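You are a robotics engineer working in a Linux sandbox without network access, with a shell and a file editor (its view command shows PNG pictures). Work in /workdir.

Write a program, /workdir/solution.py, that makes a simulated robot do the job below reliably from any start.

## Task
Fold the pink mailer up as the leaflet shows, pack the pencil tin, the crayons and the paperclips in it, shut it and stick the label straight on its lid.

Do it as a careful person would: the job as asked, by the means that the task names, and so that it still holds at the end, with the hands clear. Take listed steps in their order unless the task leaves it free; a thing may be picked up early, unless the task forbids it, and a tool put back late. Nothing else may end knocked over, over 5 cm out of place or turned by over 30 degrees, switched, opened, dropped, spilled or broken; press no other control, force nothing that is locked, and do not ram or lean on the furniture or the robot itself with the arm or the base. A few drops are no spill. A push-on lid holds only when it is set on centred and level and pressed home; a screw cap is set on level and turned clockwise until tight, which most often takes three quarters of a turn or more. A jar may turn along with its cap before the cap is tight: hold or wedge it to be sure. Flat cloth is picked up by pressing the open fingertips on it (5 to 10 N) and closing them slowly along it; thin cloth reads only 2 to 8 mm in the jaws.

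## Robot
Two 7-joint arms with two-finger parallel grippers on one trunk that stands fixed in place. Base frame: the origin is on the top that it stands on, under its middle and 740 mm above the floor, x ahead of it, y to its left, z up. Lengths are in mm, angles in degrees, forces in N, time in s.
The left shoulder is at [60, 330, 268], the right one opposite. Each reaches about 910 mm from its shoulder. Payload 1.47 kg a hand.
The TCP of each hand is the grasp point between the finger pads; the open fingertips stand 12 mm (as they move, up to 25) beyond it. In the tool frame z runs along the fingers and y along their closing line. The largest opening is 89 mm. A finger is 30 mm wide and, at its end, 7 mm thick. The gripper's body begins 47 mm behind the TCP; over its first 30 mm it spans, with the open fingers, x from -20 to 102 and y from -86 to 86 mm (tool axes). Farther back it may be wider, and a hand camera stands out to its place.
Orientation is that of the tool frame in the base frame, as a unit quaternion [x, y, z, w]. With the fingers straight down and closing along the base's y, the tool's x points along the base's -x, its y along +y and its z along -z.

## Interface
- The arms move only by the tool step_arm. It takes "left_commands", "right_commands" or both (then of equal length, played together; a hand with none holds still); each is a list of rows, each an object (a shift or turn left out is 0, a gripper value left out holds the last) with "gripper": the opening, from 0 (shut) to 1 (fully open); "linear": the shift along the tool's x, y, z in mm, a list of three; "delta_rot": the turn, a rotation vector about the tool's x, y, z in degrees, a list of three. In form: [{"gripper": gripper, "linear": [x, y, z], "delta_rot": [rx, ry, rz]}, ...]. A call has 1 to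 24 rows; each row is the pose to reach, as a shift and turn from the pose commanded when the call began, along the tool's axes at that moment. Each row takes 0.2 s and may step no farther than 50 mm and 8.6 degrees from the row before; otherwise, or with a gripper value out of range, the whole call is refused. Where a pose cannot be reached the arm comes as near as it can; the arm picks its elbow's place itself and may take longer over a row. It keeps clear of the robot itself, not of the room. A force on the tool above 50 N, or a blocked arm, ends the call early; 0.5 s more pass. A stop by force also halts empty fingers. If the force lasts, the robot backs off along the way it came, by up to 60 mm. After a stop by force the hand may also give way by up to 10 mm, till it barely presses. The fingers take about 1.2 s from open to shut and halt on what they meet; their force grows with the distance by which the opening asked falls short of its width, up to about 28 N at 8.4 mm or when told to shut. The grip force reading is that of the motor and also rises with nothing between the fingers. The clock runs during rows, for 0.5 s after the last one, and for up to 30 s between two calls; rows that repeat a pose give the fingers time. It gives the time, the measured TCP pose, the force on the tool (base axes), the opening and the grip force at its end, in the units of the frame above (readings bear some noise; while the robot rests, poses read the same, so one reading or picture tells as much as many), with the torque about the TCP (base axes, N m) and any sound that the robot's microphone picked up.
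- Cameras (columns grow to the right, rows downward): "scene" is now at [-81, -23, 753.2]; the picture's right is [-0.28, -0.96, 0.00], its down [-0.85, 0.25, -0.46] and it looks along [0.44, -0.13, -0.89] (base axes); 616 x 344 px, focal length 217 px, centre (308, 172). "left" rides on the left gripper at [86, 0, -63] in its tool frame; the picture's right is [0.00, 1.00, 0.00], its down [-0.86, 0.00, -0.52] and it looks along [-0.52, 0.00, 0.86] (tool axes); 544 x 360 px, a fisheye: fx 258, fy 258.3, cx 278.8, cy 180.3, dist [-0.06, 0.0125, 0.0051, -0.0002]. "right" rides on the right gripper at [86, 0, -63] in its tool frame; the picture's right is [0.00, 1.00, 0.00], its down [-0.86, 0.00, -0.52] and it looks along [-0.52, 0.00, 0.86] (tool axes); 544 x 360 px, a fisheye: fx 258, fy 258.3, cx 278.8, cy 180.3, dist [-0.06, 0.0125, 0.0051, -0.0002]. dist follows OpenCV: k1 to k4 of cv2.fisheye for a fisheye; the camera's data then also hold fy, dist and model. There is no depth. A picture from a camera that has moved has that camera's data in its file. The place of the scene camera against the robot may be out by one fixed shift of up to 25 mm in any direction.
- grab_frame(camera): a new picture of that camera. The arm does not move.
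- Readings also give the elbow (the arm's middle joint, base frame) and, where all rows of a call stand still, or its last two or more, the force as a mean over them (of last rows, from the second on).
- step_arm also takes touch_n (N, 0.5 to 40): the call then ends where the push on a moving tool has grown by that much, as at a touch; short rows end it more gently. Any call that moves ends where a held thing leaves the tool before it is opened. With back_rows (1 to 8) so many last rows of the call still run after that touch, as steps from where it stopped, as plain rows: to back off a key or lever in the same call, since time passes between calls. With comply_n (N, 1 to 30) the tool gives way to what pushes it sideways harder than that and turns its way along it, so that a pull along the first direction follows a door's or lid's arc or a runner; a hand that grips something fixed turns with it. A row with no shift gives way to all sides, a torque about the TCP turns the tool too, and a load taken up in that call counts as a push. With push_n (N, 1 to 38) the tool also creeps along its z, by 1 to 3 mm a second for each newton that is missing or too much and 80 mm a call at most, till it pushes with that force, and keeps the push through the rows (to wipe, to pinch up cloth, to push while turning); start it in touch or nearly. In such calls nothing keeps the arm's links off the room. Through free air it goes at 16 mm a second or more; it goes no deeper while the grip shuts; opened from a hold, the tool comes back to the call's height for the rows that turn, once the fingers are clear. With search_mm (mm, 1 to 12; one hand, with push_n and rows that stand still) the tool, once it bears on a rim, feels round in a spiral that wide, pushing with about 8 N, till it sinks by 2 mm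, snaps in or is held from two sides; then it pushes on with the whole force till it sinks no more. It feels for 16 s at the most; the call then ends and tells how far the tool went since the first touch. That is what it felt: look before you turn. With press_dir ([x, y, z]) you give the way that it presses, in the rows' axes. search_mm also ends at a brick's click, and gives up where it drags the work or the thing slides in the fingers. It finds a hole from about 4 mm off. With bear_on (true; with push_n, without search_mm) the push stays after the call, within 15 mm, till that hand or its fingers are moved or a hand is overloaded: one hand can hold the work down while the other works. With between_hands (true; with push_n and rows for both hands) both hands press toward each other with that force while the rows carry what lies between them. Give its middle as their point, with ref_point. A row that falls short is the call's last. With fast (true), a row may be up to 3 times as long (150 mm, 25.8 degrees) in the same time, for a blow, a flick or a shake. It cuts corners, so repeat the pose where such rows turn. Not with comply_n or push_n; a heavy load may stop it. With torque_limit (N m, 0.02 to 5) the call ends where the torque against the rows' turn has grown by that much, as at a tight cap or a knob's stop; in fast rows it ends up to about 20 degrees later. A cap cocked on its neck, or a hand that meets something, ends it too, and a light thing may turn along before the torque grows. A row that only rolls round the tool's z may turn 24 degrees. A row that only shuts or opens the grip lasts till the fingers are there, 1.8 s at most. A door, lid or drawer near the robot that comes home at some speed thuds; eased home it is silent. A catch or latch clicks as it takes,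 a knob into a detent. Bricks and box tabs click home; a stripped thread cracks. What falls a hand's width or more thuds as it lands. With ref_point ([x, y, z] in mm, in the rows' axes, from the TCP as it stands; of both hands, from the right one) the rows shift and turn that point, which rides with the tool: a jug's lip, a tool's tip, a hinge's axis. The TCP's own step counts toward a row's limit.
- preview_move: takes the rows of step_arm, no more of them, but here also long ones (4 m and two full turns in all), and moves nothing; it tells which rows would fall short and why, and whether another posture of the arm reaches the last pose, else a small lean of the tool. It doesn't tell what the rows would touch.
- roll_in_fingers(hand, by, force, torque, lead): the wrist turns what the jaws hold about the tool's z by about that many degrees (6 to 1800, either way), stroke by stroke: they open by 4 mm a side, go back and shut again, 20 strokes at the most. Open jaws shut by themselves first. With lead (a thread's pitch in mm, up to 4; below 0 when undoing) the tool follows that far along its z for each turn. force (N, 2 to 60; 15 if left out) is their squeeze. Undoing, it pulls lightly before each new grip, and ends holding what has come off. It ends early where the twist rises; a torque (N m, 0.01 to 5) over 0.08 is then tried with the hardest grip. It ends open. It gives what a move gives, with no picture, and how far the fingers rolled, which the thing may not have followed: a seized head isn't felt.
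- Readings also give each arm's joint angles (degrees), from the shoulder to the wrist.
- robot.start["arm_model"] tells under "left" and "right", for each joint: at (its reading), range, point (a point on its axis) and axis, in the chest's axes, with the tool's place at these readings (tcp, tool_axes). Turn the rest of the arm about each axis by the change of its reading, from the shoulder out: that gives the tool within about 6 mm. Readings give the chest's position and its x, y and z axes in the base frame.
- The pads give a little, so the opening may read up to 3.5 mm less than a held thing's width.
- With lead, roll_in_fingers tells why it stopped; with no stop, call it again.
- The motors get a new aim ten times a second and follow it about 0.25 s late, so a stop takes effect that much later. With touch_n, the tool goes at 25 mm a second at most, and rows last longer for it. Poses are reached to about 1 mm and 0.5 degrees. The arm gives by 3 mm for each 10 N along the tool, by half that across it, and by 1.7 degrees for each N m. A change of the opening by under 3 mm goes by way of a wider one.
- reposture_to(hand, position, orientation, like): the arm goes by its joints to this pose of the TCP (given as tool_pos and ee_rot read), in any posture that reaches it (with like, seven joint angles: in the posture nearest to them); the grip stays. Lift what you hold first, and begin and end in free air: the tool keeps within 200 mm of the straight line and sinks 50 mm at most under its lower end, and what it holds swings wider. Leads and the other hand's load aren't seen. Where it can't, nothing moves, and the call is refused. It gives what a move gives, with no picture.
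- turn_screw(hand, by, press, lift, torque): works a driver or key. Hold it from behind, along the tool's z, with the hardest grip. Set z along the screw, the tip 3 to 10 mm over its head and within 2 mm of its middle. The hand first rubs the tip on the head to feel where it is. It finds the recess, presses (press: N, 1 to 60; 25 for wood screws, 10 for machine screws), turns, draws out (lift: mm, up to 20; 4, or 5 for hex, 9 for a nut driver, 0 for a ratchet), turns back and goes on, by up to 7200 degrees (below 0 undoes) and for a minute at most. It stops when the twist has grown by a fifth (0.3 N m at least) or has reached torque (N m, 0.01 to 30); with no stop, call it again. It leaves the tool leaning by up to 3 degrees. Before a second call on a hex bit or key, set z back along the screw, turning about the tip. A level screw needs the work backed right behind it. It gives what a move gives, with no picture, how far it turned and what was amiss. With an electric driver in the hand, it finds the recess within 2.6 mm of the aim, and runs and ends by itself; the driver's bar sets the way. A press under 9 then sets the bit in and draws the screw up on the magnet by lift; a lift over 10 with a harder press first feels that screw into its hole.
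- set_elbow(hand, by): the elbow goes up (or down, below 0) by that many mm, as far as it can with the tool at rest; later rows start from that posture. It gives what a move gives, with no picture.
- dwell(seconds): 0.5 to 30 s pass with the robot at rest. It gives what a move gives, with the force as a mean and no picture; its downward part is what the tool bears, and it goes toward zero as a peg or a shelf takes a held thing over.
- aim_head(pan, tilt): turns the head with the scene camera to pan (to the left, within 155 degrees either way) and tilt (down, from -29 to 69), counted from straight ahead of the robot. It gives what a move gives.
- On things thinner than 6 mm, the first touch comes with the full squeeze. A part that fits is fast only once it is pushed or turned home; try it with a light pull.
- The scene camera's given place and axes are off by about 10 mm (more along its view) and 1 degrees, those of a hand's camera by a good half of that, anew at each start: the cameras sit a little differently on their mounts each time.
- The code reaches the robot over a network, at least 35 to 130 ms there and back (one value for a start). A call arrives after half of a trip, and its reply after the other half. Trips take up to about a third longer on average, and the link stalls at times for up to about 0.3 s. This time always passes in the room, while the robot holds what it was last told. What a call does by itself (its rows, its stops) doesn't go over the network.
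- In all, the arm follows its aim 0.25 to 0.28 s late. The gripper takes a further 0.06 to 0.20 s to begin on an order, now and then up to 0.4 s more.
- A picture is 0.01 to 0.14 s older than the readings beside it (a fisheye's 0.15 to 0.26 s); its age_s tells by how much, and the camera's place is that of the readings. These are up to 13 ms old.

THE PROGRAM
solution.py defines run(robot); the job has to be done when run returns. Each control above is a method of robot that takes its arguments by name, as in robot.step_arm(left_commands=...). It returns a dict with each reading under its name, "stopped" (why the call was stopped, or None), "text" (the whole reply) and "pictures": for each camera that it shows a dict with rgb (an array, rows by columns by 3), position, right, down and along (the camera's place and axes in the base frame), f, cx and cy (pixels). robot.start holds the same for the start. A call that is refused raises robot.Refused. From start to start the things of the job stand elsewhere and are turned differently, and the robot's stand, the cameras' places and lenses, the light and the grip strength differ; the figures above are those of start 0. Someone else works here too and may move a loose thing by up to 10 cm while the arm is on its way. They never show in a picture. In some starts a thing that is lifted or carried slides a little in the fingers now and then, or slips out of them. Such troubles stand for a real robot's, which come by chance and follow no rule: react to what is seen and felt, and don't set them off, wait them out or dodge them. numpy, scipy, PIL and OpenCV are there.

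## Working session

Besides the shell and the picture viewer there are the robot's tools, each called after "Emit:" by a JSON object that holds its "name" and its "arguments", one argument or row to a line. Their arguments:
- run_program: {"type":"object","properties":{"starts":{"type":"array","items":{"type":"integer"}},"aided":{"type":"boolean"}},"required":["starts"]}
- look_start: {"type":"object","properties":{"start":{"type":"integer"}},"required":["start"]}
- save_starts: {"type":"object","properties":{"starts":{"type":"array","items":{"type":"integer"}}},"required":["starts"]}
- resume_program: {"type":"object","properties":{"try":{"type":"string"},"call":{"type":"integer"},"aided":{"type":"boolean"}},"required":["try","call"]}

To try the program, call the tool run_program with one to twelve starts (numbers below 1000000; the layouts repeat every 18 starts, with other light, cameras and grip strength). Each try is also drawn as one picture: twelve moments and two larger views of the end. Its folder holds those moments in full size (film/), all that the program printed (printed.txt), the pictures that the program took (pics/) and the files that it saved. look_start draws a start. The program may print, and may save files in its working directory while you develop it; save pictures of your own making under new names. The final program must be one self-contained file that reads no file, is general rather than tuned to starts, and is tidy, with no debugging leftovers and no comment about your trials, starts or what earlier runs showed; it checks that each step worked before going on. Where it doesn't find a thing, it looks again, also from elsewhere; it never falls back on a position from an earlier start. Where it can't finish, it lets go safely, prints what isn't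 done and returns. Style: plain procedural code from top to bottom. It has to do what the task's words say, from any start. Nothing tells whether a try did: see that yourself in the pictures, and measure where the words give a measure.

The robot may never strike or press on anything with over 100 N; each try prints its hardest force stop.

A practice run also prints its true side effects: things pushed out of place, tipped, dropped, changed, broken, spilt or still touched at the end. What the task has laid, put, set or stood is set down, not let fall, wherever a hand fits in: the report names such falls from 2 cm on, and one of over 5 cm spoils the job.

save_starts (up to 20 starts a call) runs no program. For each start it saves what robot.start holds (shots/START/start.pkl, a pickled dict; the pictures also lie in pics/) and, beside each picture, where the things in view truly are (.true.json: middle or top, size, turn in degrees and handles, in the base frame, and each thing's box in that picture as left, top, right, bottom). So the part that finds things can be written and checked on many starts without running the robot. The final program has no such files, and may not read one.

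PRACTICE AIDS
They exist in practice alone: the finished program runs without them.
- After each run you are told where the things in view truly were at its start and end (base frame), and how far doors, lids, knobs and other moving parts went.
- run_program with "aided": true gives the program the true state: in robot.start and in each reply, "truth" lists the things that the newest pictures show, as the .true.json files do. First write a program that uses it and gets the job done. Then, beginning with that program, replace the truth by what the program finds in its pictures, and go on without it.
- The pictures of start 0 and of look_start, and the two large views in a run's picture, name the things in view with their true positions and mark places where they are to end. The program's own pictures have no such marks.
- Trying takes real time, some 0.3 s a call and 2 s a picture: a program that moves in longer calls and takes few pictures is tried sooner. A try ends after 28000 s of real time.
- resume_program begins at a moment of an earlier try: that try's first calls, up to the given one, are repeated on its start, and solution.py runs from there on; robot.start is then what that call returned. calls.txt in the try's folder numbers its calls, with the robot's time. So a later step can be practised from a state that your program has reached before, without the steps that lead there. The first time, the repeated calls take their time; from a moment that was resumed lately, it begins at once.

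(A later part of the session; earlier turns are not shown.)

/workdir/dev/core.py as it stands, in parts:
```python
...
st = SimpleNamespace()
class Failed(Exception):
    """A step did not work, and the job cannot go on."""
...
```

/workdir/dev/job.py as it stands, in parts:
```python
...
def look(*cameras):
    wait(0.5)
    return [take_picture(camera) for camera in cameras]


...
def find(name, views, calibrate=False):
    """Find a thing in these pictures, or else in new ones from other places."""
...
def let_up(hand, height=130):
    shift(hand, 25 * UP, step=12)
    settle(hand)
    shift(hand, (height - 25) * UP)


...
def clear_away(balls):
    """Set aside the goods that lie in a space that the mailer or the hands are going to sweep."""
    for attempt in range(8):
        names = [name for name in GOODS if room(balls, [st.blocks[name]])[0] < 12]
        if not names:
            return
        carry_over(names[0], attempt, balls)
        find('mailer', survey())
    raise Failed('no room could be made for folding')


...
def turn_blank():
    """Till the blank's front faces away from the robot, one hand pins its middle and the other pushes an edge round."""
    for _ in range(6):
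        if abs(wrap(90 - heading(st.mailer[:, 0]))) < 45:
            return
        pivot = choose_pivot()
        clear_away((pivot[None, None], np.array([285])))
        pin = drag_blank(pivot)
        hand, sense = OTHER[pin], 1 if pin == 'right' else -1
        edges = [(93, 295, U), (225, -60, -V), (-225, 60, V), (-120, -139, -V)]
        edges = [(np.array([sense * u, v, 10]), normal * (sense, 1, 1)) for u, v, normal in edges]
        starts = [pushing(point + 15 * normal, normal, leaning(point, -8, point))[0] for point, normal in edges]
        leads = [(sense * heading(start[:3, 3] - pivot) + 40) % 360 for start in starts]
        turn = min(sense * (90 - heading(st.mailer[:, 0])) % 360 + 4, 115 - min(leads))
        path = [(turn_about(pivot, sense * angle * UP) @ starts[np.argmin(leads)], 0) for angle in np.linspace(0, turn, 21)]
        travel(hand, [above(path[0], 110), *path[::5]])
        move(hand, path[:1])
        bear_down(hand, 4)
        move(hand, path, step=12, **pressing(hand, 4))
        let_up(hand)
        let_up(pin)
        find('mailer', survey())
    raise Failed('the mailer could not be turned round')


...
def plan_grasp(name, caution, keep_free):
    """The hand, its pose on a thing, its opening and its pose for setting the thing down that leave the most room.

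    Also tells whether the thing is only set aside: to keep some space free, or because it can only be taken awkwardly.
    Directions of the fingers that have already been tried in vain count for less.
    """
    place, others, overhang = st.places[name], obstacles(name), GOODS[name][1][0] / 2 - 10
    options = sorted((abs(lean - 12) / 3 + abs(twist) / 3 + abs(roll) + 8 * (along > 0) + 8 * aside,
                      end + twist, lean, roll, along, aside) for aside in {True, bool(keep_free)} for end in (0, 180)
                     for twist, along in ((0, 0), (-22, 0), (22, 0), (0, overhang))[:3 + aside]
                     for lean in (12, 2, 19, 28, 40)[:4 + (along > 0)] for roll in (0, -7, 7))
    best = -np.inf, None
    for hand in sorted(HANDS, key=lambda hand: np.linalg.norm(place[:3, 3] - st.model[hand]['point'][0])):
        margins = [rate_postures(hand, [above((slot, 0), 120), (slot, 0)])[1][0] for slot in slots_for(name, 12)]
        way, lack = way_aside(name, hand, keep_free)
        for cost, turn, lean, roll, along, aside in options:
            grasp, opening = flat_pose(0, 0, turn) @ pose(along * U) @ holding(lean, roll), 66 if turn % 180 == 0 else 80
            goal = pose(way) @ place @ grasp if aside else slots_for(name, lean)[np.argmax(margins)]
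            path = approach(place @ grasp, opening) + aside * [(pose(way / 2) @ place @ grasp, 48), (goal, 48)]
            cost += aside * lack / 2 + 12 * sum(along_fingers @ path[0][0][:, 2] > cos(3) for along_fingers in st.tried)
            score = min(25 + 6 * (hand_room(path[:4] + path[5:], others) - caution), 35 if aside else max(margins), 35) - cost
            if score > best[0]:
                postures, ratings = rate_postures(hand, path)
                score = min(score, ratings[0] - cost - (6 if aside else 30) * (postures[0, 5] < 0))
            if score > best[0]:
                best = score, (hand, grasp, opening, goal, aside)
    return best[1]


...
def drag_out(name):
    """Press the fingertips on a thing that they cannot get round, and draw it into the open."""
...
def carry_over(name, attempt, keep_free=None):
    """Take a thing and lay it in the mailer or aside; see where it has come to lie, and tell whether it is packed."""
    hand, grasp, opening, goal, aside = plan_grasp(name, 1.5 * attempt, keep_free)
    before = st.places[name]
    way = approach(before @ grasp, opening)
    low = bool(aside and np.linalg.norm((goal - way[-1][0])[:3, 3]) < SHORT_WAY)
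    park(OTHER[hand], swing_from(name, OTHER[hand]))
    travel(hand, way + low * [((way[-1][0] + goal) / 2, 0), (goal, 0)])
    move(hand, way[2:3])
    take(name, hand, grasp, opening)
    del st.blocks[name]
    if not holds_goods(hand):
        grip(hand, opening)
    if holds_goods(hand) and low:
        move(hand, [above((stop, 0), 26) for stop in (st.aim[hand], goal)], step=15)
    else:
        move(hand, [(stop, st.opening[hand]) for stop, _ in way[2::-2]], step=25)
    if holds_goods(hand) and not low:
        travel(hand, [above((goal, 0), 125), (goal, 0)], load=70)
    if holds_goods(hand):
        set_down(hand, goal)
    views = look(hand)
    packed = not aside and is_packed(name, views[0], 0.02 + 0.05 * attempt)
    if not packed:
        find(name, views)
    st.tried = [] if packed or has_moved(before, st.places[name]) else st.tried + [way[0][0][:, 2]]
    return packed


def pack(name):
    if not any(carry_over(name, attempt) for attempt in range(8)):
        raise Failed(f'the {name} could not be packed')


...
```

```bash
cd /workdir && cat > /tmp/e.py <<'E'
import sys; sys.path.insert(0,'dev'); from ed import *
rep('job','''    Also tells whether the thing is only set aside: to keep some space free, or because it can only be taken awkwardly.
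    Directions''','''    Also tells whether the thing is only set aside (to keep some space free, or because it can only be taken awkwardly),
    and whether even this grasp is hopeless. Directions''')
rep('job','''                best = score, (hand, grasp, opening, goal, aside)
    return best[1]''','''                best = score, (hand, grasp, opening, goal, aside)
    return *best[1], best[0] + 6 * caution < -60''')
rep('job','''    let_up(hand)
    find(name, look(hand))
''','''    let_up(hand)
    find(name, look(hand))
    st.tried = []
''')
rep('job','''    hand, grasp, opening, goal, aside = plan_grasp(name, 1.5 * attempt, keep_free)
    before = st.places[name]
''','''    hand, grasp, opening, goal, aside, hopeless = plan_grasp(name, 1.5 * attempt, keep_free)
    before = st.places[name]
    if (hopeless or len(st.tried) > 3) and np.linalg.norm((before - st.mailer)[:3, 3]) > 90:
        drag_out(name)
        return False
''')
rep('job','for attempt in range(8)):\n        raise Failed(f\'the {name} could not be packed','for attempt in range(10)):\n        raise Failed(f\'the {name} could not be packed')
rep('job','''    for attempt in range(8):
        names =''','''    for attempt in range(10):
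        names =''')
E
python /tmp/e.py; ./b core see job dbg; ./f 15 3 8 1; cat dev/see.py
```

```text
03:00:57
1 choose_workplace -1 380,-160,90 gap-7 pap:rlean12cam-129 ASIDEpapr[ 335. -513.] fold_ears_at:1318L=17 fold_ears_at:1318R=14 cra:rlean28cam-13 pap:rlean12cam-129 pen:rlean12cam-79  | | end 714
3 choose_workplace 1 380,160,90 gap68 fold_ears_at:1318R=17 fold_ears_at:1318L=14 cra:llean28cam113 ASIDEcral[ 229. -200.] cra:llean12cam-67 pap:llean12cam145 pen:llean12cam20  | | end 729
8 choose_workplace -1 348,-115,95 gap34 reach_flap<raise_front_wall:1222R=17 crease_back_wall:1290L=10 fold_ears_at:1318L=-10f fold_ears_at:1318R=20f cra:rlean40cam21 ASIDEcrar[ 280. -487.] cra:rlean19cam21 pap:rlean12cam-58 pen:rlean28cam-74 fold_wing:1691R=12  | robot@raise_back_wall:1275L=1 robot@crease_back_wall:1290L=1 robot@crease_back_wall:1291L=-6 miss@crease_back_wall:1297L=-84 | end 731
15 choose_workplace 1 360,115,85 gap-8 cra:rlean12cam-62 ASIDEcrar[ 467. -581.] pap:rlean19cam-59 ASIDEpapr[ 464. -468.] pen:llean2cam153 ASIDEpenl[526. 207.] choose_workplace 1 360,115,85 gap24 crease_back_wall:1290R=15 fold_ears_at:1318R=-7f fold_ears_at:1318L=24f hold_down<hold_flap:985L=19f hold_down<hold_flap:985R=25f reach_flap<raise_side:1337L=17f cra:rlean12cam-62 pap:rlean12cam121 pen:rlean12cam153 fold_wing:1691R=17 fold_wing:1691L=17  peel_label:1820R=17f | wall@turn_blank:1161L=11 wall@raise_back_wall:1276R=1 wall@raise_back_wall:1277R=1 robot@crease_back_wall:1290R=5 robot@crease_back_wall:1291R=0 wall@see_mailer<fold_ears_at:1320L=7 wall@push_in_ear:1308R=-10 feeder@take:1572R=7 wall@crease_tuck_flap:1677R=1 wall@fold_wing:1691R=1 wall@fold_wing:1693R=2 wall@fold_wing:1694R=2 robot@peel_label:1820R=3 robot@peel_label:1821R=5 robot@lay_label:1873R=-6 robot@lay_label:1874R=-6 robot@park<lay_label:1875R=-6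 | end 969

# ---------------------------------------------------------------- shapes

def slab(u0, u1, v0, v1, z=0.0):
    return np.array([(u0, v0, z), (u1, v0, z), (u1, v1, z), (u0, v1, z)], float)


def cuboid(length, breadth, height, v=0.0):
    foot, top = (slab(-length / 2, length / 2, v - breadth / 2, v + breadth / 2, z) for z in (0, height))
    return [top] + [np.array([foot[i - 1], foot[i], top[i], top[i - 1]]) for i in range(4)]


GOODS = {'crayons': ('yellow', (95, 48, 17)), 'paperclips': ('blue', (75, 48, 16)), 'pencil tin': ('green', (125, 50, 16))}
FEEDER = {'white': [slab(-50, 50, -50, 50, 75)], 'dark': cuboid(119, 108, 73.5, 37)}


def mailer_panels(folds):
    """Each panel's pose and its outline in the flat blank, for given angles of the creases."""
    def across(v, name):
        return turn_about((0, v, 1.5), np.sign(v) * folds.get(name, 0) * U)

    def along(u, name):
        return turn_about((side * u, 0, 1.5), -side * folds.get((name, side), 0) * V)

    front, back = across(-64, 'front'), across(64, 'back')
    lid = back @ across(139, 'lid')
    ear = np.array([(104.5, 68), (165, 68), (165, 122), (140, 137), (104.5, 137)])
    wing = [(97, 142), (120, 148), (141, 166), (156, 184), (163.5, 202), (163.5, 236), (97, 259)]
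    tuck = np.array([(-93, 264), (93, 264), (93, 320), (82, 333.5), (-82, 333.5), (-93, 320)])
    panels = [(pose(), slab(-108, 108, -64, 64)), (front, slab(-104.5, 104.5, -139, -64)),
              (back, slab(-104.5, 104.5, 64, 139)), (lid, slab(-97, 97, 139, 264)),
              (lid @ across(264, 'tuck'), tuck)]
    for side in (1, -1):
        outer = along(108, 'outer')
        ridge = outer @ along(183, 'ridge')
        panels += [(frame, np.array(outline)[:, :2] * (side, 1)) for frame, outline in (
            (front @ along(104.5, 'front ear'), ear * (1, -1)), (back @ along(104.5, 'back ear'), ear),
            (lid @ along(97, 'wing'), wing), (outer, slab(108, 183, -66, 66)), (ridge, slab(183, 190, -64, 64)),
            (ridge @ along(190, 'inner'), slab(190, 265.5, -60, 60)))]
    return [(frame, np.insert(outline[:, :2], 2, 1.5, axis=1)) for frame, outline in panels]


def mailer_faces(folds):
    return [carry(frame, outline) for frame, outline in mailer_panels(folds)]


def mailer_blocks():
    return [(st.mailer @ frame @ pose((outline.max(0) + outline.min(0)) / 2), np.ptp(outline, axis=0) / 2, 2)
            for frame, outline in mailer_panels(st.folds) if carry(frame, outline)[:, 2].max() > 10]


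# ---------------------------------------------------------------- seeing

def robot_balls():
    """Balls that fill the whole robot as it stands, as rows of middle and radius."""
    balls = [(-25, 0, z, 28) for z in range(60, 700, 25)] + [(-10, 0, 50, 62)]
    for hand in HANDS:
        middles, radii = limb_balls(hand, posture(hand)[None])
        balls += list(np.column_stack([middles[0], radii + 3]))
        balls += [(*st.model[hand]['point'][0][:2], z, 62) for z in range(30, 300, 60)]
    return np.array(balls)


def colour_cast(view, rgb):
    """A camera's colour cast, from the bare table between the robot's arms: that is less red than the card on it."""
    places = np.insert(np.mgrid[0:340:6, -400:400:6].reshape(2, -1).T, 2, 0, axis=1)
    pixels = project(view, places[~hidden(view, places)]).T[::-1]
    colours = np.transpose([map_coordinates(channel, pixels, order=0) for channel in np.moveaxis(rgb, 2, 0)])
    colours = colours[colours.min(1) > 0.5 * np.percentile(colours, 90)]
    casts = colours / colours[:, 1:2]
    bare = abs(casts[:, 0] - np.percentile(casts[:, 0], 12)) < 0.07
    return np.median(casts[bare & (colours.max(1) <= np.median(colours[bare].max(1)))], axis=0)


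def take_picture(camera):
    """A new picture, as how much each pixel looks like each of the job's colours, with the camera's data."""
    shot = st.robot.grab_frame(camera=camera)['pictures'][camera]
    view = SimpleNamespace(
        camera=camera, frame=pose(shot['position'], tool_axes(shot['along'], np.array(shot['right']))), robot=robot_balls(),
        focal=np.array([shot['f'], shot.get('fy', shot['f'])]), centre=np.array([shot['cx'], shot['cy']]), bend=shot.get('dist'))
    rgb = cv2.GaussianBlur(shot['rgb'].astype(np.float32), (0, 0), 0.6)
    if camera not in st.casts:
        st.casts[camera] = colour_cast(view, rgb)
    rgb /= st.casts[camera]
    plain = (np.ptp(rgb, axis=2) < 0.15 * rgb.max(2)) & (rgb.min(2) > 0.45 * np.percentile(rgb, 90))
    rgb /= np.median(rgb[plain, 1]) if plain.mean() > 0.03 else np.percentile(rgb, 90)
    red, blue = (np.log((rgb[..., i] + 0.05) / (rgb[..., 1] + 0.05)) for i in (0, 2))
    rosy = red[(red > 0.06) & (blue > 0) & (rgb.max(2) > 0.4)]
    looks = {'pink': np.minimum(red / np.clip(np.median(np.append(rosy, 0.3)), 0.1, 0.3), (blue + 0.2) / 0.26),
             'green': np.minimum(-red, -blue) / 0.3,
             'yellow': np.minimum.reduce([-blue / 0.9, (-blue - 2 * red - 0.1) / 0.3, (red + 0.15) / 0.15]),
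             'blue': np.minimum(-red / 0.25, blue / 0.35),
             'dark': np.minimum((0.78 - rgb.max(2)) / 0.35, 1.7 - (red - blue) / 0.2),
             'white': np.minimum((rgb.min(2) - 0.35) / 0.55, 2 - np.hypot(red, blue) / 0.11)}
    view.looks = {colour: np.clip(look, 0, 1) for colour, look in looks.items()}
    return view


def project(view, points, mount=None):
    """Pixels of points in the base frame; the mount corrects the camera's given pose."""
    mount = st.mounts[view.camera] if mount is None else mount
    local = carry(np.linalg.inv(view.frame @ pose(mount[:3], spin(mount[3:]))), points)
    if view.bend is None:
        return local[..., :2] / np.maximum(local[..., 2:], 1) * view.focal + view.centre
    radius = np.linalg.norm(local[..., :2], axis=-1, keepdims=True) + 1e-9
    angle = np.arctan2(radius, local[..., 2:])
    angle = angle * np.polyval([*view.bend[::-1], 1], np.minimum(angle, 1.5) ** 2)
    return local[..., :2] / radius * angle * view.focal + view.centre


def sample(view, colour, pixels):
    """How much the picture looks like a colour at these pixels; not a number outside the picture."""
    values = map_coordinates(view.looks[colour], np.moveaxis(pixels, -1, 0)[::-1], order=1, cval=np.nan)
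    if view.bend is not None:
        values[np.linalg.norm((pixels - view.centre) / view.focal, axis=-1) > 1.04] = np.nan
    return values


def hidden(view, points):
    """Which points the robot's own parts hide from a camera."""
    eye = view.frame[:3, 3]
    far = np.linalg.norm(points - eye, axis=-1)
    result = np.zeros(far.shape, bool)
    for *middle, radius in view.robot:
        tangent = np.sum((middle - eye) ** 2) - radius ** 2
        if tangent > 300:
            depth = (points - eye) @ (middle - eye) / far
            result |= (depth > np.sqrt(tangent)) & (depth < far)
    return result


def silhouette(view, faces):
    cover = np.zeros(view.looks['pink'].shape, np.uint8)
    for face in faces:
        rim = np.linspace(face, np.roll(face, -1, axis=0), 10, endpoint=False, axis=1).reshape(-1, 3)
        cv2.fillPoly(cover, [np.int32(np.clip(project(view, rim), -3000, 3000) * 16)], 1, shift=4)
    return cover


def outline_marks(view, faces):
    """Marks on the silhouette of some faces: weights on all the corners, pixels, and outward steps in the picture.

    A step is one pixel, or about a millimetre where the camera is close.
    """
    corners = np.vstack(faces)
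    weights = np.split(np.eye(len(corners)), np.cumsum([len(face) for face in faces])[:-1])
    marks, ways = [], []
    for face in weights:
        for a, b in zip(face, np.roll(face, -1, axis=0)):
            count = int(np.linalg.norm((b - a) @ corners) / 5)
            marks += list(np.linspace(a, b, count + 2)[1:-1])
            ways += [unit((b - a) @ corners)] * count
    points = marks @ corners
    pixels = project(view, points)
    steps = (project(view, points + ways) - pixels)[:, ::-1] * (1, -1)
    size = np.maximum(1, 300 / np.linalg.norm(points - view.frame[:3, 3], axis=1))
    steps *= (size / (np.linalg.norm(steps, axis=1) + 1e-9))[:, None]
    cover = np.float32(silhouette(view, faces))
    outward = sum(-np.sign(far) * map_coordinates(cover, (pixels + far * steps).T[::-1], order=0, mode='nearest')
                  for far in (-4, -2, 2, 4)) / 2
    keep = (abs(outward) == 1) & (size < 4) & ~hidden(view, points)
    return np.array(marks)[keep], pixels[keep], steps[keep] * outward[keep, None]


def find_edges(view, colour, faces, reach):
    """Where the colour really ends, within some steps of each mark on the silhouette."""
    marks, pixels, steps = outline_marks(view, faces)
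    counts = np.arange(-reach - 3, reach + 3.1, 0.5)
    profiles = sample(view, colour, pixels[:, None] + counts[:, None] * steps[:, None])
    seen = ~np.isnan(profiles).any(1)
    windows = np.lib.stride_tricks.sliding_window_view(np.nan_to_num(profiles), 13, axis=1)
    drops = windows[..., :6].mean(2) - windows[..., 7:].mean(2)
    best = np.argmax(drops - 0.2 * abs(counts[6:-6]) / reach, axis=1)
    window = windows[np.arange(len(best)), best]
    inside, outside = window[:, :3].max(1), window[:, -3:].min(1)
    found = seen & (inside - outside > 0.45)
    share = np.clip((window[found] - outside[found, None]) / (inside - outside)[found, None], 0, 1)
    offsets = counts[best[found] + 6] + (share.sum(1) - 6.5) / 2
    return SimpleNamespace(view=view, colour=colour, marks=marks[found], seen=seen.sum(),
                           pixels=pixels[found] + offsets[:, None] * steps[found],
                           normals=steps[found] / np.sum(steps[found] ** 2, axis=1, keepdims=True))


def fit_outline(views, model, guess, spread, reaches=(14, 8, 4, 3), calibrate=False):
    """Adjust a model's numbers till its faces, listed by colour, match the pictures, and the cameras' mounts if asked.

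    Gives the numbers and the share of the silhouette in view that was found where the model has it.
    """
    count = len(guess)
    cameras = sorted({view.camera for view in views}) if calibrate else []
    numbers = np.concatenate([guess] + [st.mounts[camera] for camera in cameras])
    prior = np.concatenate([guess, np.zeros(6 * len(cameras))])
    spread = np.concatenate([spread] + [np.repeat((15, 1) if camera == 'scene' else (5, 0.5), 3) for camera in cameras])

    def misses(numbers):
        mounts = dict(st.mounts, **dict(zip(cameras, numbers[count:].reshape(-1, 6))))
        corners = {colour: np.vstack(faces) for colour, faces in model(numbers[:count]).items()}
        return np.concatenate([
            np.sum((project(edge.view, edge.marks @ corners[edge.colour], mounts[edge.view.camera]) - edge.pixels)
                   * edge.normals, axis=1) for edge in edges])

    def costs(numbers):
        miss = misses(numbers) / softness
        return np.concatenate([np.sign(miss) * np.sqrt(np.log1p(miss ** 2)) * softness, 2 * (numbers - prior) / spread])

    for reach in reaches:
        edges = [find_edges(view, *part, reach) for part in model(numbers[:count]).items() for view in views]
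        softness = reach / 4
        numbers = least_squares(costs, numbers, x_scale=spread, max_nfev=12).x
        st.mounts.update(zip(cameras, numbers[count:].reshape(-1, 6)))
    return numbers[:count], np.sum(abs(misses(numbers)) < 1.5) / max(sum(edge.seen for edge in edges), 20)


def top_view(views, colour, height, cell):
    """A map of a colour on a level plane round the robot, how many pictures show each cell, and the cells' places."""
    places = np.insert(np.moveaxis(np.mgrid[-250:750:cell, -900:900:cell], 0, -1) * 1.0, 2, height, axis=-1)
    layers = np.array([np.where(hidden(view, places), np.nan, sample(view, colour, project(view, places))) for view in views])
    shown = np.sum(~np.isnan(layers), axis=0)
    return np.float32(np.nansum(layers, axis=0) / np.maximum(shown, 1)), shown, places


def search(views, parts, height, cell, count):
    """The few poses on a level plane where a pattern of (colour, faces, weight) fits best, as x, y and yaw."""
    maps = {}
    for colour in {part[0] for part in parts}:
        look, shown, places = top_view(views, colour, height, cell)
        maps[colour] = np.where(shown, look, np.float32(0.35))
    half = int(max(np.linalg.norm(np.vstack(faces)[:, :2], axis=1).max() for _, faces, _ in parts) / cell) + 2
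    yaws = range(0, 360, 4)
    scores = np.repeat(-np.float32([table_room(places) < 0]), len(yaws), axis=0)
    for score, yaw in zip(scores, yaws):
        for colour, faces, weight in parts:
            pattern = np.zeros((2 * half + 1, 2 * half + 1), np.float32)
            for face in faces:
                cv2.fillPoly(pattern, [np.int32((carry(flat_pose(0, 0, yaw), face)[:, 1::-1] / cell + half) * 16)], 1, shift=4)
            score += cv2.filter2D(maps[colour], -1, pattern * weight / pattern.sum(), borderType=cv2.BORDER_CONSTANT)
    guesses = []
    for _ in range(count):
        turn, row, column = np.unravel_index(np.argmax(scores), scores.shape)
        guesses.append(np.array([*places[row, column, :2], yaws[turn]]))
        scores[:, np.linalg.norm(places - places[row, column], axis=-1) < 80] = -np.inf
    return guesses


def lying(shape):
    """The model of a rigid thing on the table, whose numbers are its x, y and yaw."""
    return lambda numbers: {colour: [carry(flat_pose(*numbers), face) for face in faces] for colour, faces in shape.items()}


def find_table(views):
    """The edges of the white top that the robot stands on, as rows of outward normal and offset.

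    A pale wall may look like more of it, so it is taken to be nowhere wider than it is at the robot.
    """
    (white, _, places), (pink, _, _) = (top_view(views, colour, 0, 4) for colour in ('white', 'pink'))
    bare = cv2.morphologyEx(np.uint8(white > 0.5), cv2.MORPH_OPEN, np.ones((11, 11), np.uint8))
    patches, _ = label_patches(bare | cv2.dilate(np.uint8(pink > 0.7), np.ones((7, 7), np.uint8)))
    near = np.unique(patches[np.linalg.norm(places, axis=-1) < 350])
    top = np.isin(patches * bare, near[near > 0])
    across = (places[..., 1] * top)[abs(places[:, 0, 0] - 120) < 160]
    sides = [(0, side, -np.median((side * across).max(1))) for side in (1, -1)]
    return np.vstack([ConvexHull(places[top, :2]).equations, sides])


def table_room(points):
    """How far points lie inside the table's edges."""
    return -(np.asarray(points)[..., :2] @ st.table[:, :2].T + st.table[:, 2]).max(-1)
```

```bash
cd /workdir && ./b core see job && cp solution.py dev/sol_075.py && wc solution.py; cat b; cat dev/lint.py
```

```text
03:03:06
 1930 11730 89285 solution.py
#!/bin/bash
cd /workdir; f=""; for x in "$@"; do f="$f dev/$x.py"; done; cat $f > solution.py; python dev/lint.py; date +%H:%M:%S
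import symtable,builtins
src=open('/workdir/solution.py').read(); top=symtable.symtable(src,'s','exec')
G={s.get_name() for s in top.get_symbols() if s.is_assigned() or s.is_imported()}|set(dir(builtins))|{'resumed'}
def walk(t):
    for s in t.get_symbols():
        if s.is_global() and s.is_referenced() and s.get_name() not in G: print('UNDEFINED',s.get_name(),'in',t.get_name())
    for c in t.get_children(): walk(c)
walk(top)
```

Emit:
{"name": "run_program", "arguments": {
  "starts": [108,109,110,111,112,113,114,115,116,117,118,119]
}}

```text
start 108: the program ran to its end; ended at 931 s after 525 calls; force stops 0; side effects: none; picture: runs/075_start108/film.png
truly, at the start (base frame, mm): pink mailer middle [274.0, -97.0, 2.0], turned 91.0 degrees; pencil tin middle [30.0, -553.0, 8.0], turned -59.0 degrees; pink mailer inside top [270.0, -97.0, 3.0], turned 91.0 degrees; crayons middle [338.0, -481.0, 9.0], turned -88.0 degrees; paperclips middle [189.0, -430.0, 8.0], turned 61.0 degrees; label middle [266.0, 286.0, 75.0], turned 62.0 degrees; pink mailer right front ear middle [371.0, 39.0, 2.0], turned to -0.0 degrees (shut 90.0, open 0.0); pink mailer front wall middle [376.0, -94.0, 2.0], turned to 0.0 degrees (shut 90.0, open 0.0); pink mailer right outer wall middle [271.0, 49.0, 2.0], turned to -0.0 degrees (shut 90.0, open 0.0); pink mailer right wall top middle [270.0, 90.0, 2.0], turned to 0.0 degrees (shut 90.0, open 0.0); pink mailer left front ear middle [378.0, -228.0, 2.0], turned to -0.0 degrees (shut 90.0, open 0.0); pink mailer right inner wall middle [269.0, 130.0, 2.0], turned to 0.0 degrees (shut 90.0, open 0.0); pink mailer left outer wall middle [278.0, -243.0, 2.0], turned to -0.0 degrees (shut 90.0, open 0.0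); pink mailer right back ear middle [171.0, 34.0, 2.0], turned to 0.0 degrees (shut 90.0, open 0.0); pink mailer back wall middle [173.0, -100.0, 2.0], turned to -0.0 degrees (shut 90.0, open 0.0); pink mailer left wall top middle [279.0, -284.0, 2.0], turned to 0.0 degrees (shut 90.0, open 0.0)
truly, at the end (base frame, mm): label middle [355.0, -34.0, 76.0], turned 86.0 degrees; pink mailer left wall top middle [348.0, -155.0, 77.0], turned to 83.0 degrees (shut 90.0, open 0.0); label feeder middle [237.0, 301.0, 38.0], turned 62.0 degrees; pink mailer left outer wall middle [348.0, -158.0, 39.0], turned to 89.7 degrees (shut 90.0, open 0.0); pink mailer left inner wall middle [349.0, -151.0, 40.0], turned to 96.4 degrees (shut 90.0, open 0.0); pink mailer left lid wing middle [348.0, -142.0, 46.0], turned to 99.3 degrees (shut 90.0, open 0.0); pink mailer right wall top middle [362.0, 55.0, 77.0], turned to 83.6 degrees (shut 90.0, open 0.0); pink mailer lid middle [355.0, -50.0, 74.0], turned to 91.1 degrees (shut 90.0, open 0.0); pink mailer right outer wall middle [362.0, 58.0, 39.0], turned to 89.7 degrees (shut 90.0, open 0.0); pink mailer front wall middle [420.0, -54.0, 39.0], turned to 89.2 degrees (shut 90.0, open 0.0); pink mailer tuck flap middle [417.0, -54.0, 38.0], turned to 88.6 degrees (shut 90.0, open 0.0); pink mailer right inner wall middle [362.0, 51.0, 40.0], turned to 95.8 degrees (shut 90.0, open 0.0)
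truly, parts that move: pink mailer right front ear turns from 90 (shut) to 0 (open) degrees: -0 at the start, -5.1 to 145.8 on the way, 89.6 at the end; pink mailer front wall turns from 90 (shut) to 0 (open) degrees: 0 at the start, 0 to 138.2 on the way, 89.2 at the end; pink mailer right outer wall turns from 90 (shut) to 0 (open) degrees: -0 at the start, -0.1 to 90.3 on the way, 89.7 at the end; pink mailer right wall top turns from 90 (shut) to 0 (open) degrees: 0 at the start, 0 to 83.6 on the way, 83.6 at the end; pink mailer left front ear turns from 90 (shut) to 0 (open) degrees: -0 at the start, -5.1 to 148.9 on the way, 89.6 at the end; pink mailer right inner wall turns from 90 (shut) to 0 (open) degrees: 0 at the start, 0 to 109.3 on the way, 95.8 at the end; pink mailer left outer wall turns from 90 (shut) to 0 (open) degrees: -0 at the start, -0.2 to 90.3 on the way, 89.7 at the end; pink mailer right back ear turns from 90 (shut) to 0 (open) degrees: 0 at the start, -73.3 to 161.8 on the way, 89.6 at the end
The mailer is folded, packed, shut and labelled.

start 109: the program ran to its end; ended at 915 s after 506 calls; force stops 0; side effects: none; picture: runs/075_start109/film.png
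truly, at the start (base frame, mm): pink mailer middle [244.0, -110.0, 2.0], turned 92.0 degrees; pencil tin middle [252.0, -567.0, 8.0], turned 101.0 degrees; pink mailer inside top [240.0, -110.0, 3.0], turned 92.0 degrees; crayons middle [196.0, -428.0, 9.0], turned -13.0 degrees; paperclips middle [354.0, -405.0, 8.0], turned -129.0 degrees; label middle [89.0, 185.0, 75.0], turned 112.0 degrees; pink mailer front wall middle [346.0, -107.0, 2.0], turned to 0.0 degrees (shut 90.0, open 0.0); pink mailer right front ear middle [341.0, 27.0, 2.0], turned to -0.0 degrees (shut 90.0, open 0.0); pink mailer left front ear middle [349.0, -241.0, 2.0], turned to -0.0 degrees (shut 90.0, open 0.0); pink mailer right outer wall middle [240.0, 36.0, 2.0], turned to -0.0 degrees (shut 90.0, open 0.0); pink mailer right wall top middle [239.0, 77.0, 2.0], turned to 0.0 degrees (shut 90.0, open 0.0); pink mailer left outer wall middle [249.0, -256.0, 2.0], turned to -0.0 degrees (shut 90.0, open 0.0); pink mailer right inner wall middle [238.0, 117.0, 2.0], turned to 0.0 degrees (shut 90.0, open 0.0); pink mailer back wall middle [143.0, -113.0, 2.0], turned to -0.0 degrees (shut 90.0, open 0.0); pink mailer right back ear middle [140.0, 21.0, 2.0], turned to 0.0 degrees (shut 90.0, open 0.0); pink mailer left wall top middle [250.0, -297.0, 2.0], turned to 0.0 degrees (shut 90.0, open 0.0)
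truly, at the end (base frame, mm): label middle [357.0, -37.0, 76.0], turned 86.0 degrees; pink mailer left wall top middle [348.0, -154.0, 77.0], turned to 82.0 degrees (shut 90.0, open 0.0); pink mailer left outer wall middle [348.0, -158.0, 39.0], turned to 89.7 degrees (shut 90.0, open 0.0); pink mailer left inner wall middle [349.0, -151.0, 41.0], turned to 97.4 degrees (shut 90.0, open 0.0); pink mailer left lid wing middle [348.0, -142.0, 46.0], turned to 98.8 degrees (shut 90.0, open 0.0); pink mailer right wall top middle [364.0, 55.0, 77.0], turned to 82.0 degrees (shut 90.0, open 0.0); pink mailer lid middle [356.0, -49.0, 74.0], turned to 91.1 degrees (shut 90.0, open 0.0); pink mailer right outer wall middle [365.0, 59.0, 39.0], turned to 89.7 degrees (shut 90.0, open 0.0); pink mailer front wall middle [421.0, -54.0, 39.0], turned to 89.2 degrees (shut 90.0, open 0.0); pink mailer tuck flap middle [418.0, -54.0, 38.0], turned to 88.6 degrees (shut 90.0, open 0.0); pink mailer right inner wall middle [364.0, 52.0, 41.0], turned to 97.4 degrees (shut 90.0, open 0.0)
truly, parts that move: pink mailer front wall turns from 90 (shut) to 0 (open) degrees: 0 at the start, 0 to 139 on the way, 89.2 at the end; pink mailer right front ear turns from 90 (shut) to 0 (open) degrees: -0 at the start, -6.4 to 147.1 on the way, 89.6 at the end; pink mailer left front ear turns from 90 (shut) to 0 (open) degrees: -0 at the start, -6.4 to 149.9 on the way, 89.6 at the end; pink mailer right outer wall turns from 90 (shut) to 0 (open) degrees: -0 at the start, -0.1 to 90.4 on the way, 89.7 at the end; pink mailer right wall top turns from 90 (shut) to 0 (open) degrees: 0 at the start, 0 to 99.4 on the way, 82 at the end; pink mailer left outer wall turns from 90 (shut) to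 0 (open) degrees: -0 at the start, -0.1 to 93.1 on the way, 89.7 at the end; pink mailer right inner wall turns from 90 (shut) to 0 (open) degrees: 0 at the start, 0 to 109.1 on the way, 97.4 at the end; pink mailer back wall turns from 90 (shut) to 0 (open) degrees: -0 at the start, -0 to 160.7 on the way, 91 at the end
The mailer is folded, packed, shut and labelled.

start 110: the program ran to its end; ended at 873 s after 497 calls; force stops 0; side effects: none; picture: runs/075_start110/film.png
truly, at the start (base frame, mm): pink mailer middle [222.0, -81.0, 2.0], turned 50.0 degrees; pencil tin middle [71.0, -530.0, 8.0], turned 173.0 degrees; pink mailer inside top [219.0, -78.0, 3.0], turned 50.0 degrees; crayons middle [251.0, -451.0, 9.0], turned -173.0 degrees; paperclips middle [204.0, -609.0, 8.0], turned 130.0 degrees; label middle [300.0, 310.0, 75.0], turned 116.0 degrees; pink mailer right front ear middle [384.0, -42.0, 2.0], turned to -0.0 degrees (shut 90.0, open 0.0); pink mailer front wall middle [300.0, -145.0, 2.0], turned to 0.0 degrees (shut 90.0, open 0.0); pink mailer right outer wall middle [315.0, 32.0, 2.0], turned to -0.0 degrees (shut 90.0, open 0.0); pink mailer right wall top middle [341.0, 63.0, 2.0], turned to 0.0 degrees (shut 90.0, open 0.0); pink mailer right inner wall middle [366.0, 94.0, 2.0], turned to 0.0 degrees (shut 90.0, open 0.0); pink mailer right back ear middle [230.0, 86.0, 2.0], turned to 0.0 degrees (shut 90.0, open 0.0); pink mailer left front ear middle [214.0, -248.0, 2.0], turned to -0.0 degrees (shut 90.0, open 0.0); pink mailer back wall middle [143.0, -16.0, 2.0], turned to -0.0 degrees (shut 90.0, open 0.0); pink mailer left outer wall middle [129.0, -193.0, 2.0], turned to -0.0 degrees (shut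 90.0, open 0.0)
truly, at the end (base frame, mm): label middle [358.0, -36.0, 76.0], turned 86.0 degrees; label feeder middle [271.0, 296.0, 38.0], turned 116.0 degrees; pink mailer left wall top middle [350.0, -154.0, 77.0], turned to 84.0 degrees (shut 90.0, open 0.0); pink mailer left outer wall middle [350.0, -157.0, 39.0], turned to 89.7 degrees (shut 90.0, open 0.0); pink mailer left inner wall middle [350.0, -150.0, 40.0], turned to 95.4 degrees (shut 90.0, open 0.0); pink mailer left lid wing middle [350.0, -141.0, 46.0], turned to 99.7 degrees (shut 90.0, open 0.0); pink mailer right wall top middle [366.0, 56.0, 77.0], turned to 82.1 degrees (shut 90.0, open 0.0); pink mailer lid middle [358.0, -49.0, 74.0], turned to 91.1 degrees (shut 90.0, open 0.0); pink mailer right outer wall middle [366.0, 59.0, 39.0], turned to 89.7 degrees (shut 90.0, open 0.0); pink mailer front wall middle [422.0, -54.0, 39.0], turned to 89.2 degrees (shut 90.0, open 0.0); pink mailer right inner wall middle [366.0, 52.0, 40.0], turned to 97.3 degrees (shut 90.0, open 0.0); pink mailer tuck flap middle [419.0, -53.0, 38.0], turned to 88.6 degrees (shut 90.0, open 0.0)
truly, parts that move: pink mailer right front ear turns from 90 (shut) to 0 (open) degrees: -0 at the start, -5.7 to 149.4 on the way, 89.6 at the end; pink mailer front wall turns from 90 (shut) to 0 (open) degrees: 0 at the start, 0 to 138.6 on the way, 89.2 at the end; pink mailer right outer wall turns from 90 (shut) to 0 (open) degrees: -0 at the start, -0.1 to 90.3 on the way, 89.7 at the end; pink mailer right wall top turns from 90 (shut) to 0 (open) degrees: 0 at the start, 0 to 82.1 on the way, 82.1 at the end; pink mailer right inner wall turns from 90 (shut) to 0 (open) degrees: 0 at the start, 0 to 108.9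 on the way, 97.3 at the end; pink mailer right back ear turns from 90 (shut) to 0 (open) degrees: 0 at the start, -73.9 to 156.2 on the way, 89.6 at the end; pink mailer left front ear turns from 90 (shut) to 0 (open) degrees: -0 at the start, -5.7 to 148.5 on the way, 89.6 at the end; pink mailer back wall turns from 90 (shut) to 0 (open) degrees: -0 at the start, -0 to 160.9 on the way, 91 at the end
The mailer is folded, packed, shut and labelled.

start 111: the program ran to its end; ended at 987 s after 535 calls; force stops 0; side effects: none; picture: runs/075_start111/film.png
truly, at the start (base frame, mm): pink mailer middle [314.0, 82.0, 2.0], turned 85.0 degrees; pencil tin middle [-3.0, -163.0, 8.0], turned -160.0 degrees; pink mailer inside top [310.0, 83.0, 3.0], turned 85.0 degrees; crayons middle [171.0, -269.0, 9.0], turned -67.0 degrees; paperclips middle [343.0, -298.0, 8.0], turned -35.0 degrees; label middle [97.0, 487.0, 75.0], turned 99.0 degrees; pink mailer left front ear middle [401.0, -60.0, 2.0], turned to -0.0 degrees (shut 90.0, open 0.0); pink mailer left inner wall middle [293.0, -144.0, 2.0], turned to 0.0 degrees (shut 90.0, open 0.0); pink mailer left wall top middle [296.0, -104.0, 2.0], turned to 0.0 degrees (shut 90.0, open 0.0); pink mailer left outer wall middle [300.0, -63.0, 2.0], turned to 0.0 degrees (shut 90.0, open 0.0); pink mailer right outer wall middle [327.0, 228.0, 2.0], turned to -0.0 degrees (shut 90.0, open 0.0); pink mailer right front ear middle [426.0, 206.0, 2.0], turned to -0.0 degrees (shut 90.0, open 0.0); pink mailer right wall top middle [331.0, 268.0, 2.0], turned to 0.0 degrees (shut 90.0, open 0.0); pink mailer front wall middle [415.0, 73.0, 2.0], turned to 0.0 degrees (shut 90.0, open 0.0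); pink mailer right back ear middle [226.0, 225.0, 2.0], turned to 0.0 degrees (shut 90.0, open 0.0); pink mailer right inner wall middle [335.0, 308.0, 2.0], turned to 0.0 degrees (shut 90.0, open 0.0)
truly, at the end (base frame, mm): label middle [350.0, 57.0, 76.0], turned 94.0 degrees; pink mailer right wall top middle [345.0, 153.0, 77.0], turned to 85.7 degrees (shut 90.0, open 0.0); pink mailer right outer wall middle [345.0, 156.0, 39.0], turned to 89.7 degrees (shut 90.0, open 0.0); pink mailer right inner wall middle [346.0, 149.0, 40.0], turned to 93.7 degrees (shut 90.0, open 0.0); pink mailer right lid wing middle [345.0, 140.0, 46.0], turned to 97.9 degrees (shut 90.0, open 0.0); pink mailer left wall top middle [360.0, -57.0, 77.0], turned to 83.5 degrees (shut 90.0, open 0.0); pink mailer lid middle [353.0, 48.0, 74.0], turned to 91.1 degrees (shut 90.0, open 0.0); pink mailer left outer wall middle [361.0, -61.0, 39.0], turned to 89.7 degrees (shut 90.0, open 0.0); pink mailer left inner wall middle [360.0, -54.0, 40.0], turned to 95.9 degrees (shut 90.0, open 0.0); pink mailer front wall middle [417.0, 52.0, 39.0], turned to 89.2 degrees (shut 90.0, open 0.0); pink mailer tuck flap middle [414.0, 52.0, 38.0], turned to 88.6 degrees (shut 90.0, open 0.0)
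truly, parts that move: pink mailer left front ear turns from 90 (shut) to 0 (open) degrees: -0 at the start, -5.7 to 145.6 on the way, 89.6 at the end; pink mailer left inner wall turns from 90 (shut) to 0 (open) degrees: 0 at the start, 0 to 132.1 on the way, 95.9 at the end; pink mailer left wall top turns from 90 (shut) to 0 (open) degrees: 0 at the start, 0 to 87.3 on the way, 83.5 at the end; pink mailer left outer wall turns from 90 (shut) to 0 (open) degrees: 0 at the start, -0.1 to 90.4 on the way, 89.7 at the end; pink mailer right outer wall turns from 90 (shut) to 0 (open) degrees: -0 at the start, -0.1 to 90.4 on the way, 89.7 at the end; pink mailer right front ear turns from 90 (shut) to 0 (open) degrees: -0 at the start, -5.7 to 148.2 on the way, 89.6 at the end; pink mailer right wall top turns from 90 (shut) to 0 (open) degrees: 0 at the start, 0 to 88.5 on the way, 85.7 at the end; pink mailer front wall turns from 90 (shut) to 0 (open) degrees: 0 at the start, 0 to 138.6 on the way, 89.2 at the end
The mailer is folded, packed, shut and labelled.

start 112: the program ran to its end; ended at 688 s after 391 calls; force stops 1, the hardest at 50 N; side effects: order crayons was dropped, not set down; crayons was let fall 13 cm into its place; picture: runs/075_start112/film.png
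truly, at the start (base frame, mm): pink mailer middle [289.0, 190.0, 2.0], turned 61.0 degrees; pencil tin middle [89.0, -86.0, 8.0], turned 82.0 degrees; pink mailer inside top [285.0, 192.0, 3.0], turned 61.0 degrees; crayons middle [286.0, -124.0, 9.0], turned 153.0 degrees; paperclips middle [244.0, -292.0, 8.0], turned -160.0 degrees; label middle [146.0, 538.0, 75.0], turned 68.0 degrees; pink mailer left front ear middle [312.0, 24.0, 2.0], turned to -0.0 degrees (shut 90.0, open 0.0); pink mailer right inner wall middle [397.0, 389.0, 2.0], turned to 0.0 degrees (shut 90.0, open 0.0); pink mailer front wall middle [377.0, 141.0, 2.0], turned to 0.0 degrees (shut 90.0, open 0.0); pink mailer right wall top middle [378.0, 354.0, 2.0], turned to 0.0 degrees (shut 90.0, open 0.0); pink mailer right outer wall middle [358.0, 318.0, 2.0], turned to -0.0 degrees (shut 90.0, open 0.0); pink mailer right back ear middle [265.0, 355.0, 2.0], turned to 0.0 degrees (shut 90.0, open 0.0); pink mailer left outer wall middle [219.0, 62.0, 2.0], turned to -0.0 degrees (shut 90.0, open 0.0); pink mailer left wall top middle [199.0, 26.0, 2.0], turned to 0.0 degrees (shut 90.0, open 0.0); pink mailer right front ear middle [441.0, 260.0, 2.0], turned to -0.0 degrees (shut 90.0, open 0.0); pink mailer left inner wall middle [180.0, -9.0, 2.0], turned to 0.0 degrees (shut 90.0, open 0.0)
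truly, at the end (base frame, mm): pink mailer middle [354.0, 120.0, 2.0], turned 94.0 degrees; pencil tin middle [320.0, 544.0, 8.0], turned 81.0 degrees; pink mailer inside top [350.0, 120.0, 3.0], turned 94.0 degrees; crayons middle [388.0, -46.0, 48.0], turned -179.0 degrees; paperclips middle [244.0, -292.0, 8.0], turned -160.0 degrees; label middle [146.0, 538.0, 75.0], turned 68.0 degrees; pink mailer tuck flap middle [291.0, 116.0, 235.0], turned to 0.6 degrees (shut 90.0, open 0.0); pink mailer right lid wing middle [282.0, 241.0, 139.0], turned to 0.2 degrees (shut 90.0, open 0.0); pink mailer right wall top middle [346.0, 225.0, 77.0], turned to 81.5 degrees (shut 90.0, open 0.0); pink mailer lid middle [290.0, 116.0, 139.0], turned to 0.6 degrees (shut 90.0, open 0.0)
truly, parts that move: pink mailer left front ear turns from 90 (shut) to 0 (open) degrees: -0 at the start, -4.8 to 148.6 on the way, 89.6 at the end; pink mailer right inner wall turns from 90 (shut) to 0 (open) degrees: 0 at the start, 0 to 98.9 on the way, 97.9 at the end; pink mailer front wall turns from 90 (shut) to 0 (open) degrees: 0 at the start, 0 to 138 on the way, 89.6 at the end; pink mailer right wall top turns from 90 (shut) to 0 (open) degrees: 0 at the start, -0.1 to 99.4 on the way, 81.5 at the end; pink mailer right outer wall turns from 90 (shut) to 0 (open) degrees: -0 at the start, -0.1 to 90.3 on the way, 89.7 at the end; pink mailer right back ear turns from 90 (shut) to 0 (open) degrees: 0 at the start, -73 to 153.4 on the way, 89.6 at the end; pink mailer left outer wall turns from 90 (shut) to 0 (open) degrees: -0 at the start, -0.2 to 90.3 on the way, 89.6 at the end; pink mailer left wall top turns from 90 (shut) to 0 (open) degrees: 0 at the start, -0.1 to 88.9 on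 the way, 88.9 at the end
Stopped: the crayons could not be found. Not done: packing it, shutting it, sticking the label on.

start 113: the program ran to its end; ended at 948 s after 539 calls; force stops 0; side effects: none; picture: runs/075_start113/film.png
truly, at the start (base frame, mm): pink mailer middle [254.0, -134.0, 2.0], turned 70.0 degrees; pencil tin middle [139.0, -573.0, 8.0], turned 62.0 degrees; pink mailer inside top [251.0, -133.0, 3.0], turned 70.0 degrees; crayons middle [323.0, -484.0, 9.0], turned 84.0 degrees; paperclips middle [324.0, -381.0, 8.0], turned 1.0 degrees; label middle [282.0, 275.0, 75.0], turned 103.0 degrees; pink mailer right front ear middle [394.0, -42.0, 2.0], turned to -0.0 degrees (shut 90.0, open 0.0); pink mailer right wall top middle [318.0, 42.0, 2.0], turned to 0.0 degrees (shut 90.0, open 0.0); pink mailer right inner wall middle [332.0, 80.0, 2.0], turned to 0.0 degrees (shut 90.0, open 0.0); pink mailer right outer wall middle [304.0, 3.0, 2.0], turned to -0.0 degrees (shut 90.0, open 0.0); pink mailer left front ear middle [303.0, -294.0, 2.0], turned to -0.0 degrees (shut 90.0, open 0.0); pink mailer front wall middle [350.0, -168.0, 2.0], turned to 0.0 degrees (shut 90.0, open 0.0); pink mailer left inner wall middle [177.0, -347.0, 2.0], turned to 0.0 degrees (shut 90.0, open 0.0); pink mailer left wall top middle [191.0, -310.0, 2.0], turned to 0.0 degrees (shut 90.0, open 0.0); pink mailer left outer wall middle [205.0, -271.0, 2.0], turned to -0.0 degrees (shut 90.0, open 0.0); pink mailer right back ear middle [206.0, 26.0, 2.0], turned to 0.0 degrees (shut 90.0, open 0.0)
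truly, at the end (base frame, mm): label middle [358.0, -37.0, 76.0], turned 86.0 degrees; pink mailer left wall top middle [350.0, -154.0, 77.0], turned to 85.5 degrees (shut 90.0, open 0.0); label feeder middle [250.0, 268.0, 38.0], turned 103.0 degrees; pink mailer left outer wall middle [350.0, -157.0, 39.0], turned to 89.7 degrees (shut 90.0, open 0.0); pink mailer left inner wall middle [350.0, -150.0, 40.0], turned to 93.9 degrees (shut 90.0, open 0.0); pink mailer left lid wing middle [350.0, -142.0, 46.0], turned to 97.6 degrees (shut 90.0, open 0.0); pink mailer right wall top middle [366.0, 56.0, 77.0], turned to 88.5 degrees (shut 90.0, open 0.0); pink mailer lid middle [358.0, -49.0, 74.0], turned to 91.1 degrees (shut 90.0, open 0.0); pink mailer right outer wall middle [366.0, 59.0, 39.0], turned to 89.6 degrees (shut 90.0, open 0.0); pink mailer front wall middle [422.0, -54.0, 39.0], turned to 89.2 degrees (shut 90.0, open 0.0); pink mailer tuck flap middle [419.0, -54.0, 38.0], turned to 88.6 degrees (shut 90.0, open 0.0); pink mailer right inner wall middle [366.0, 52.0, 40.0], turned to 91.0 degrees (shut 90.0, open 0.0); pink mailer right lid wing middle [364.0, 44.0, 46.0], turned to 98.5 degrees (shut 90.0, open 0.0)
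truly, parts that move: pink mailer right front ear turns from 90 (shut) to 0 (open) degrees: -0 at the start, -4.8 to 148 on the way, 89.6 at the end; pink mailer right wall top turns from 90 (shut) to 0 (open) degrees: 0 at the start, 0 to 89.8 on the way, 88.5 at the end; pink mailer right inner wall turns from 90 (shut) to 0 (open) degrees: 0 at the start, 0 to 109 on the way, 91 at the end; pink mailer right outer wall turns from 90 (shut) to 0 (open) degrees: -0 at the start, -0.1 to 90.4 on the way, 89.6 at the end; pink mailer left front ear turns from 90 (shut) to 0 (open) degrees: -0 at the start, -4.8 to 149.9 on the way, 89.6 at the end; pink mailer front wall turns from 90 (shut) to 0 (open) degrees: 0 at the start, 0 to 138 on the way, 89.2 at the end; pink mailer left inner wall turns from 90 (shut) to 0 (open) degrees: 0 at the start, 0 to 133.1 on the way, 93.9 at the end; pink mailer left wall top turns from 90 (shut) to 0 (open) degrees: 0 at the start, 0 to 86.1 on the way, 85.5 at the end
The mailer is folded, packed, shut and labelled.

start 114: the program ran to its end; ended at 922 s after 505 calls; force stops 0; side effects: none; picture: runs/075_start114/film.png
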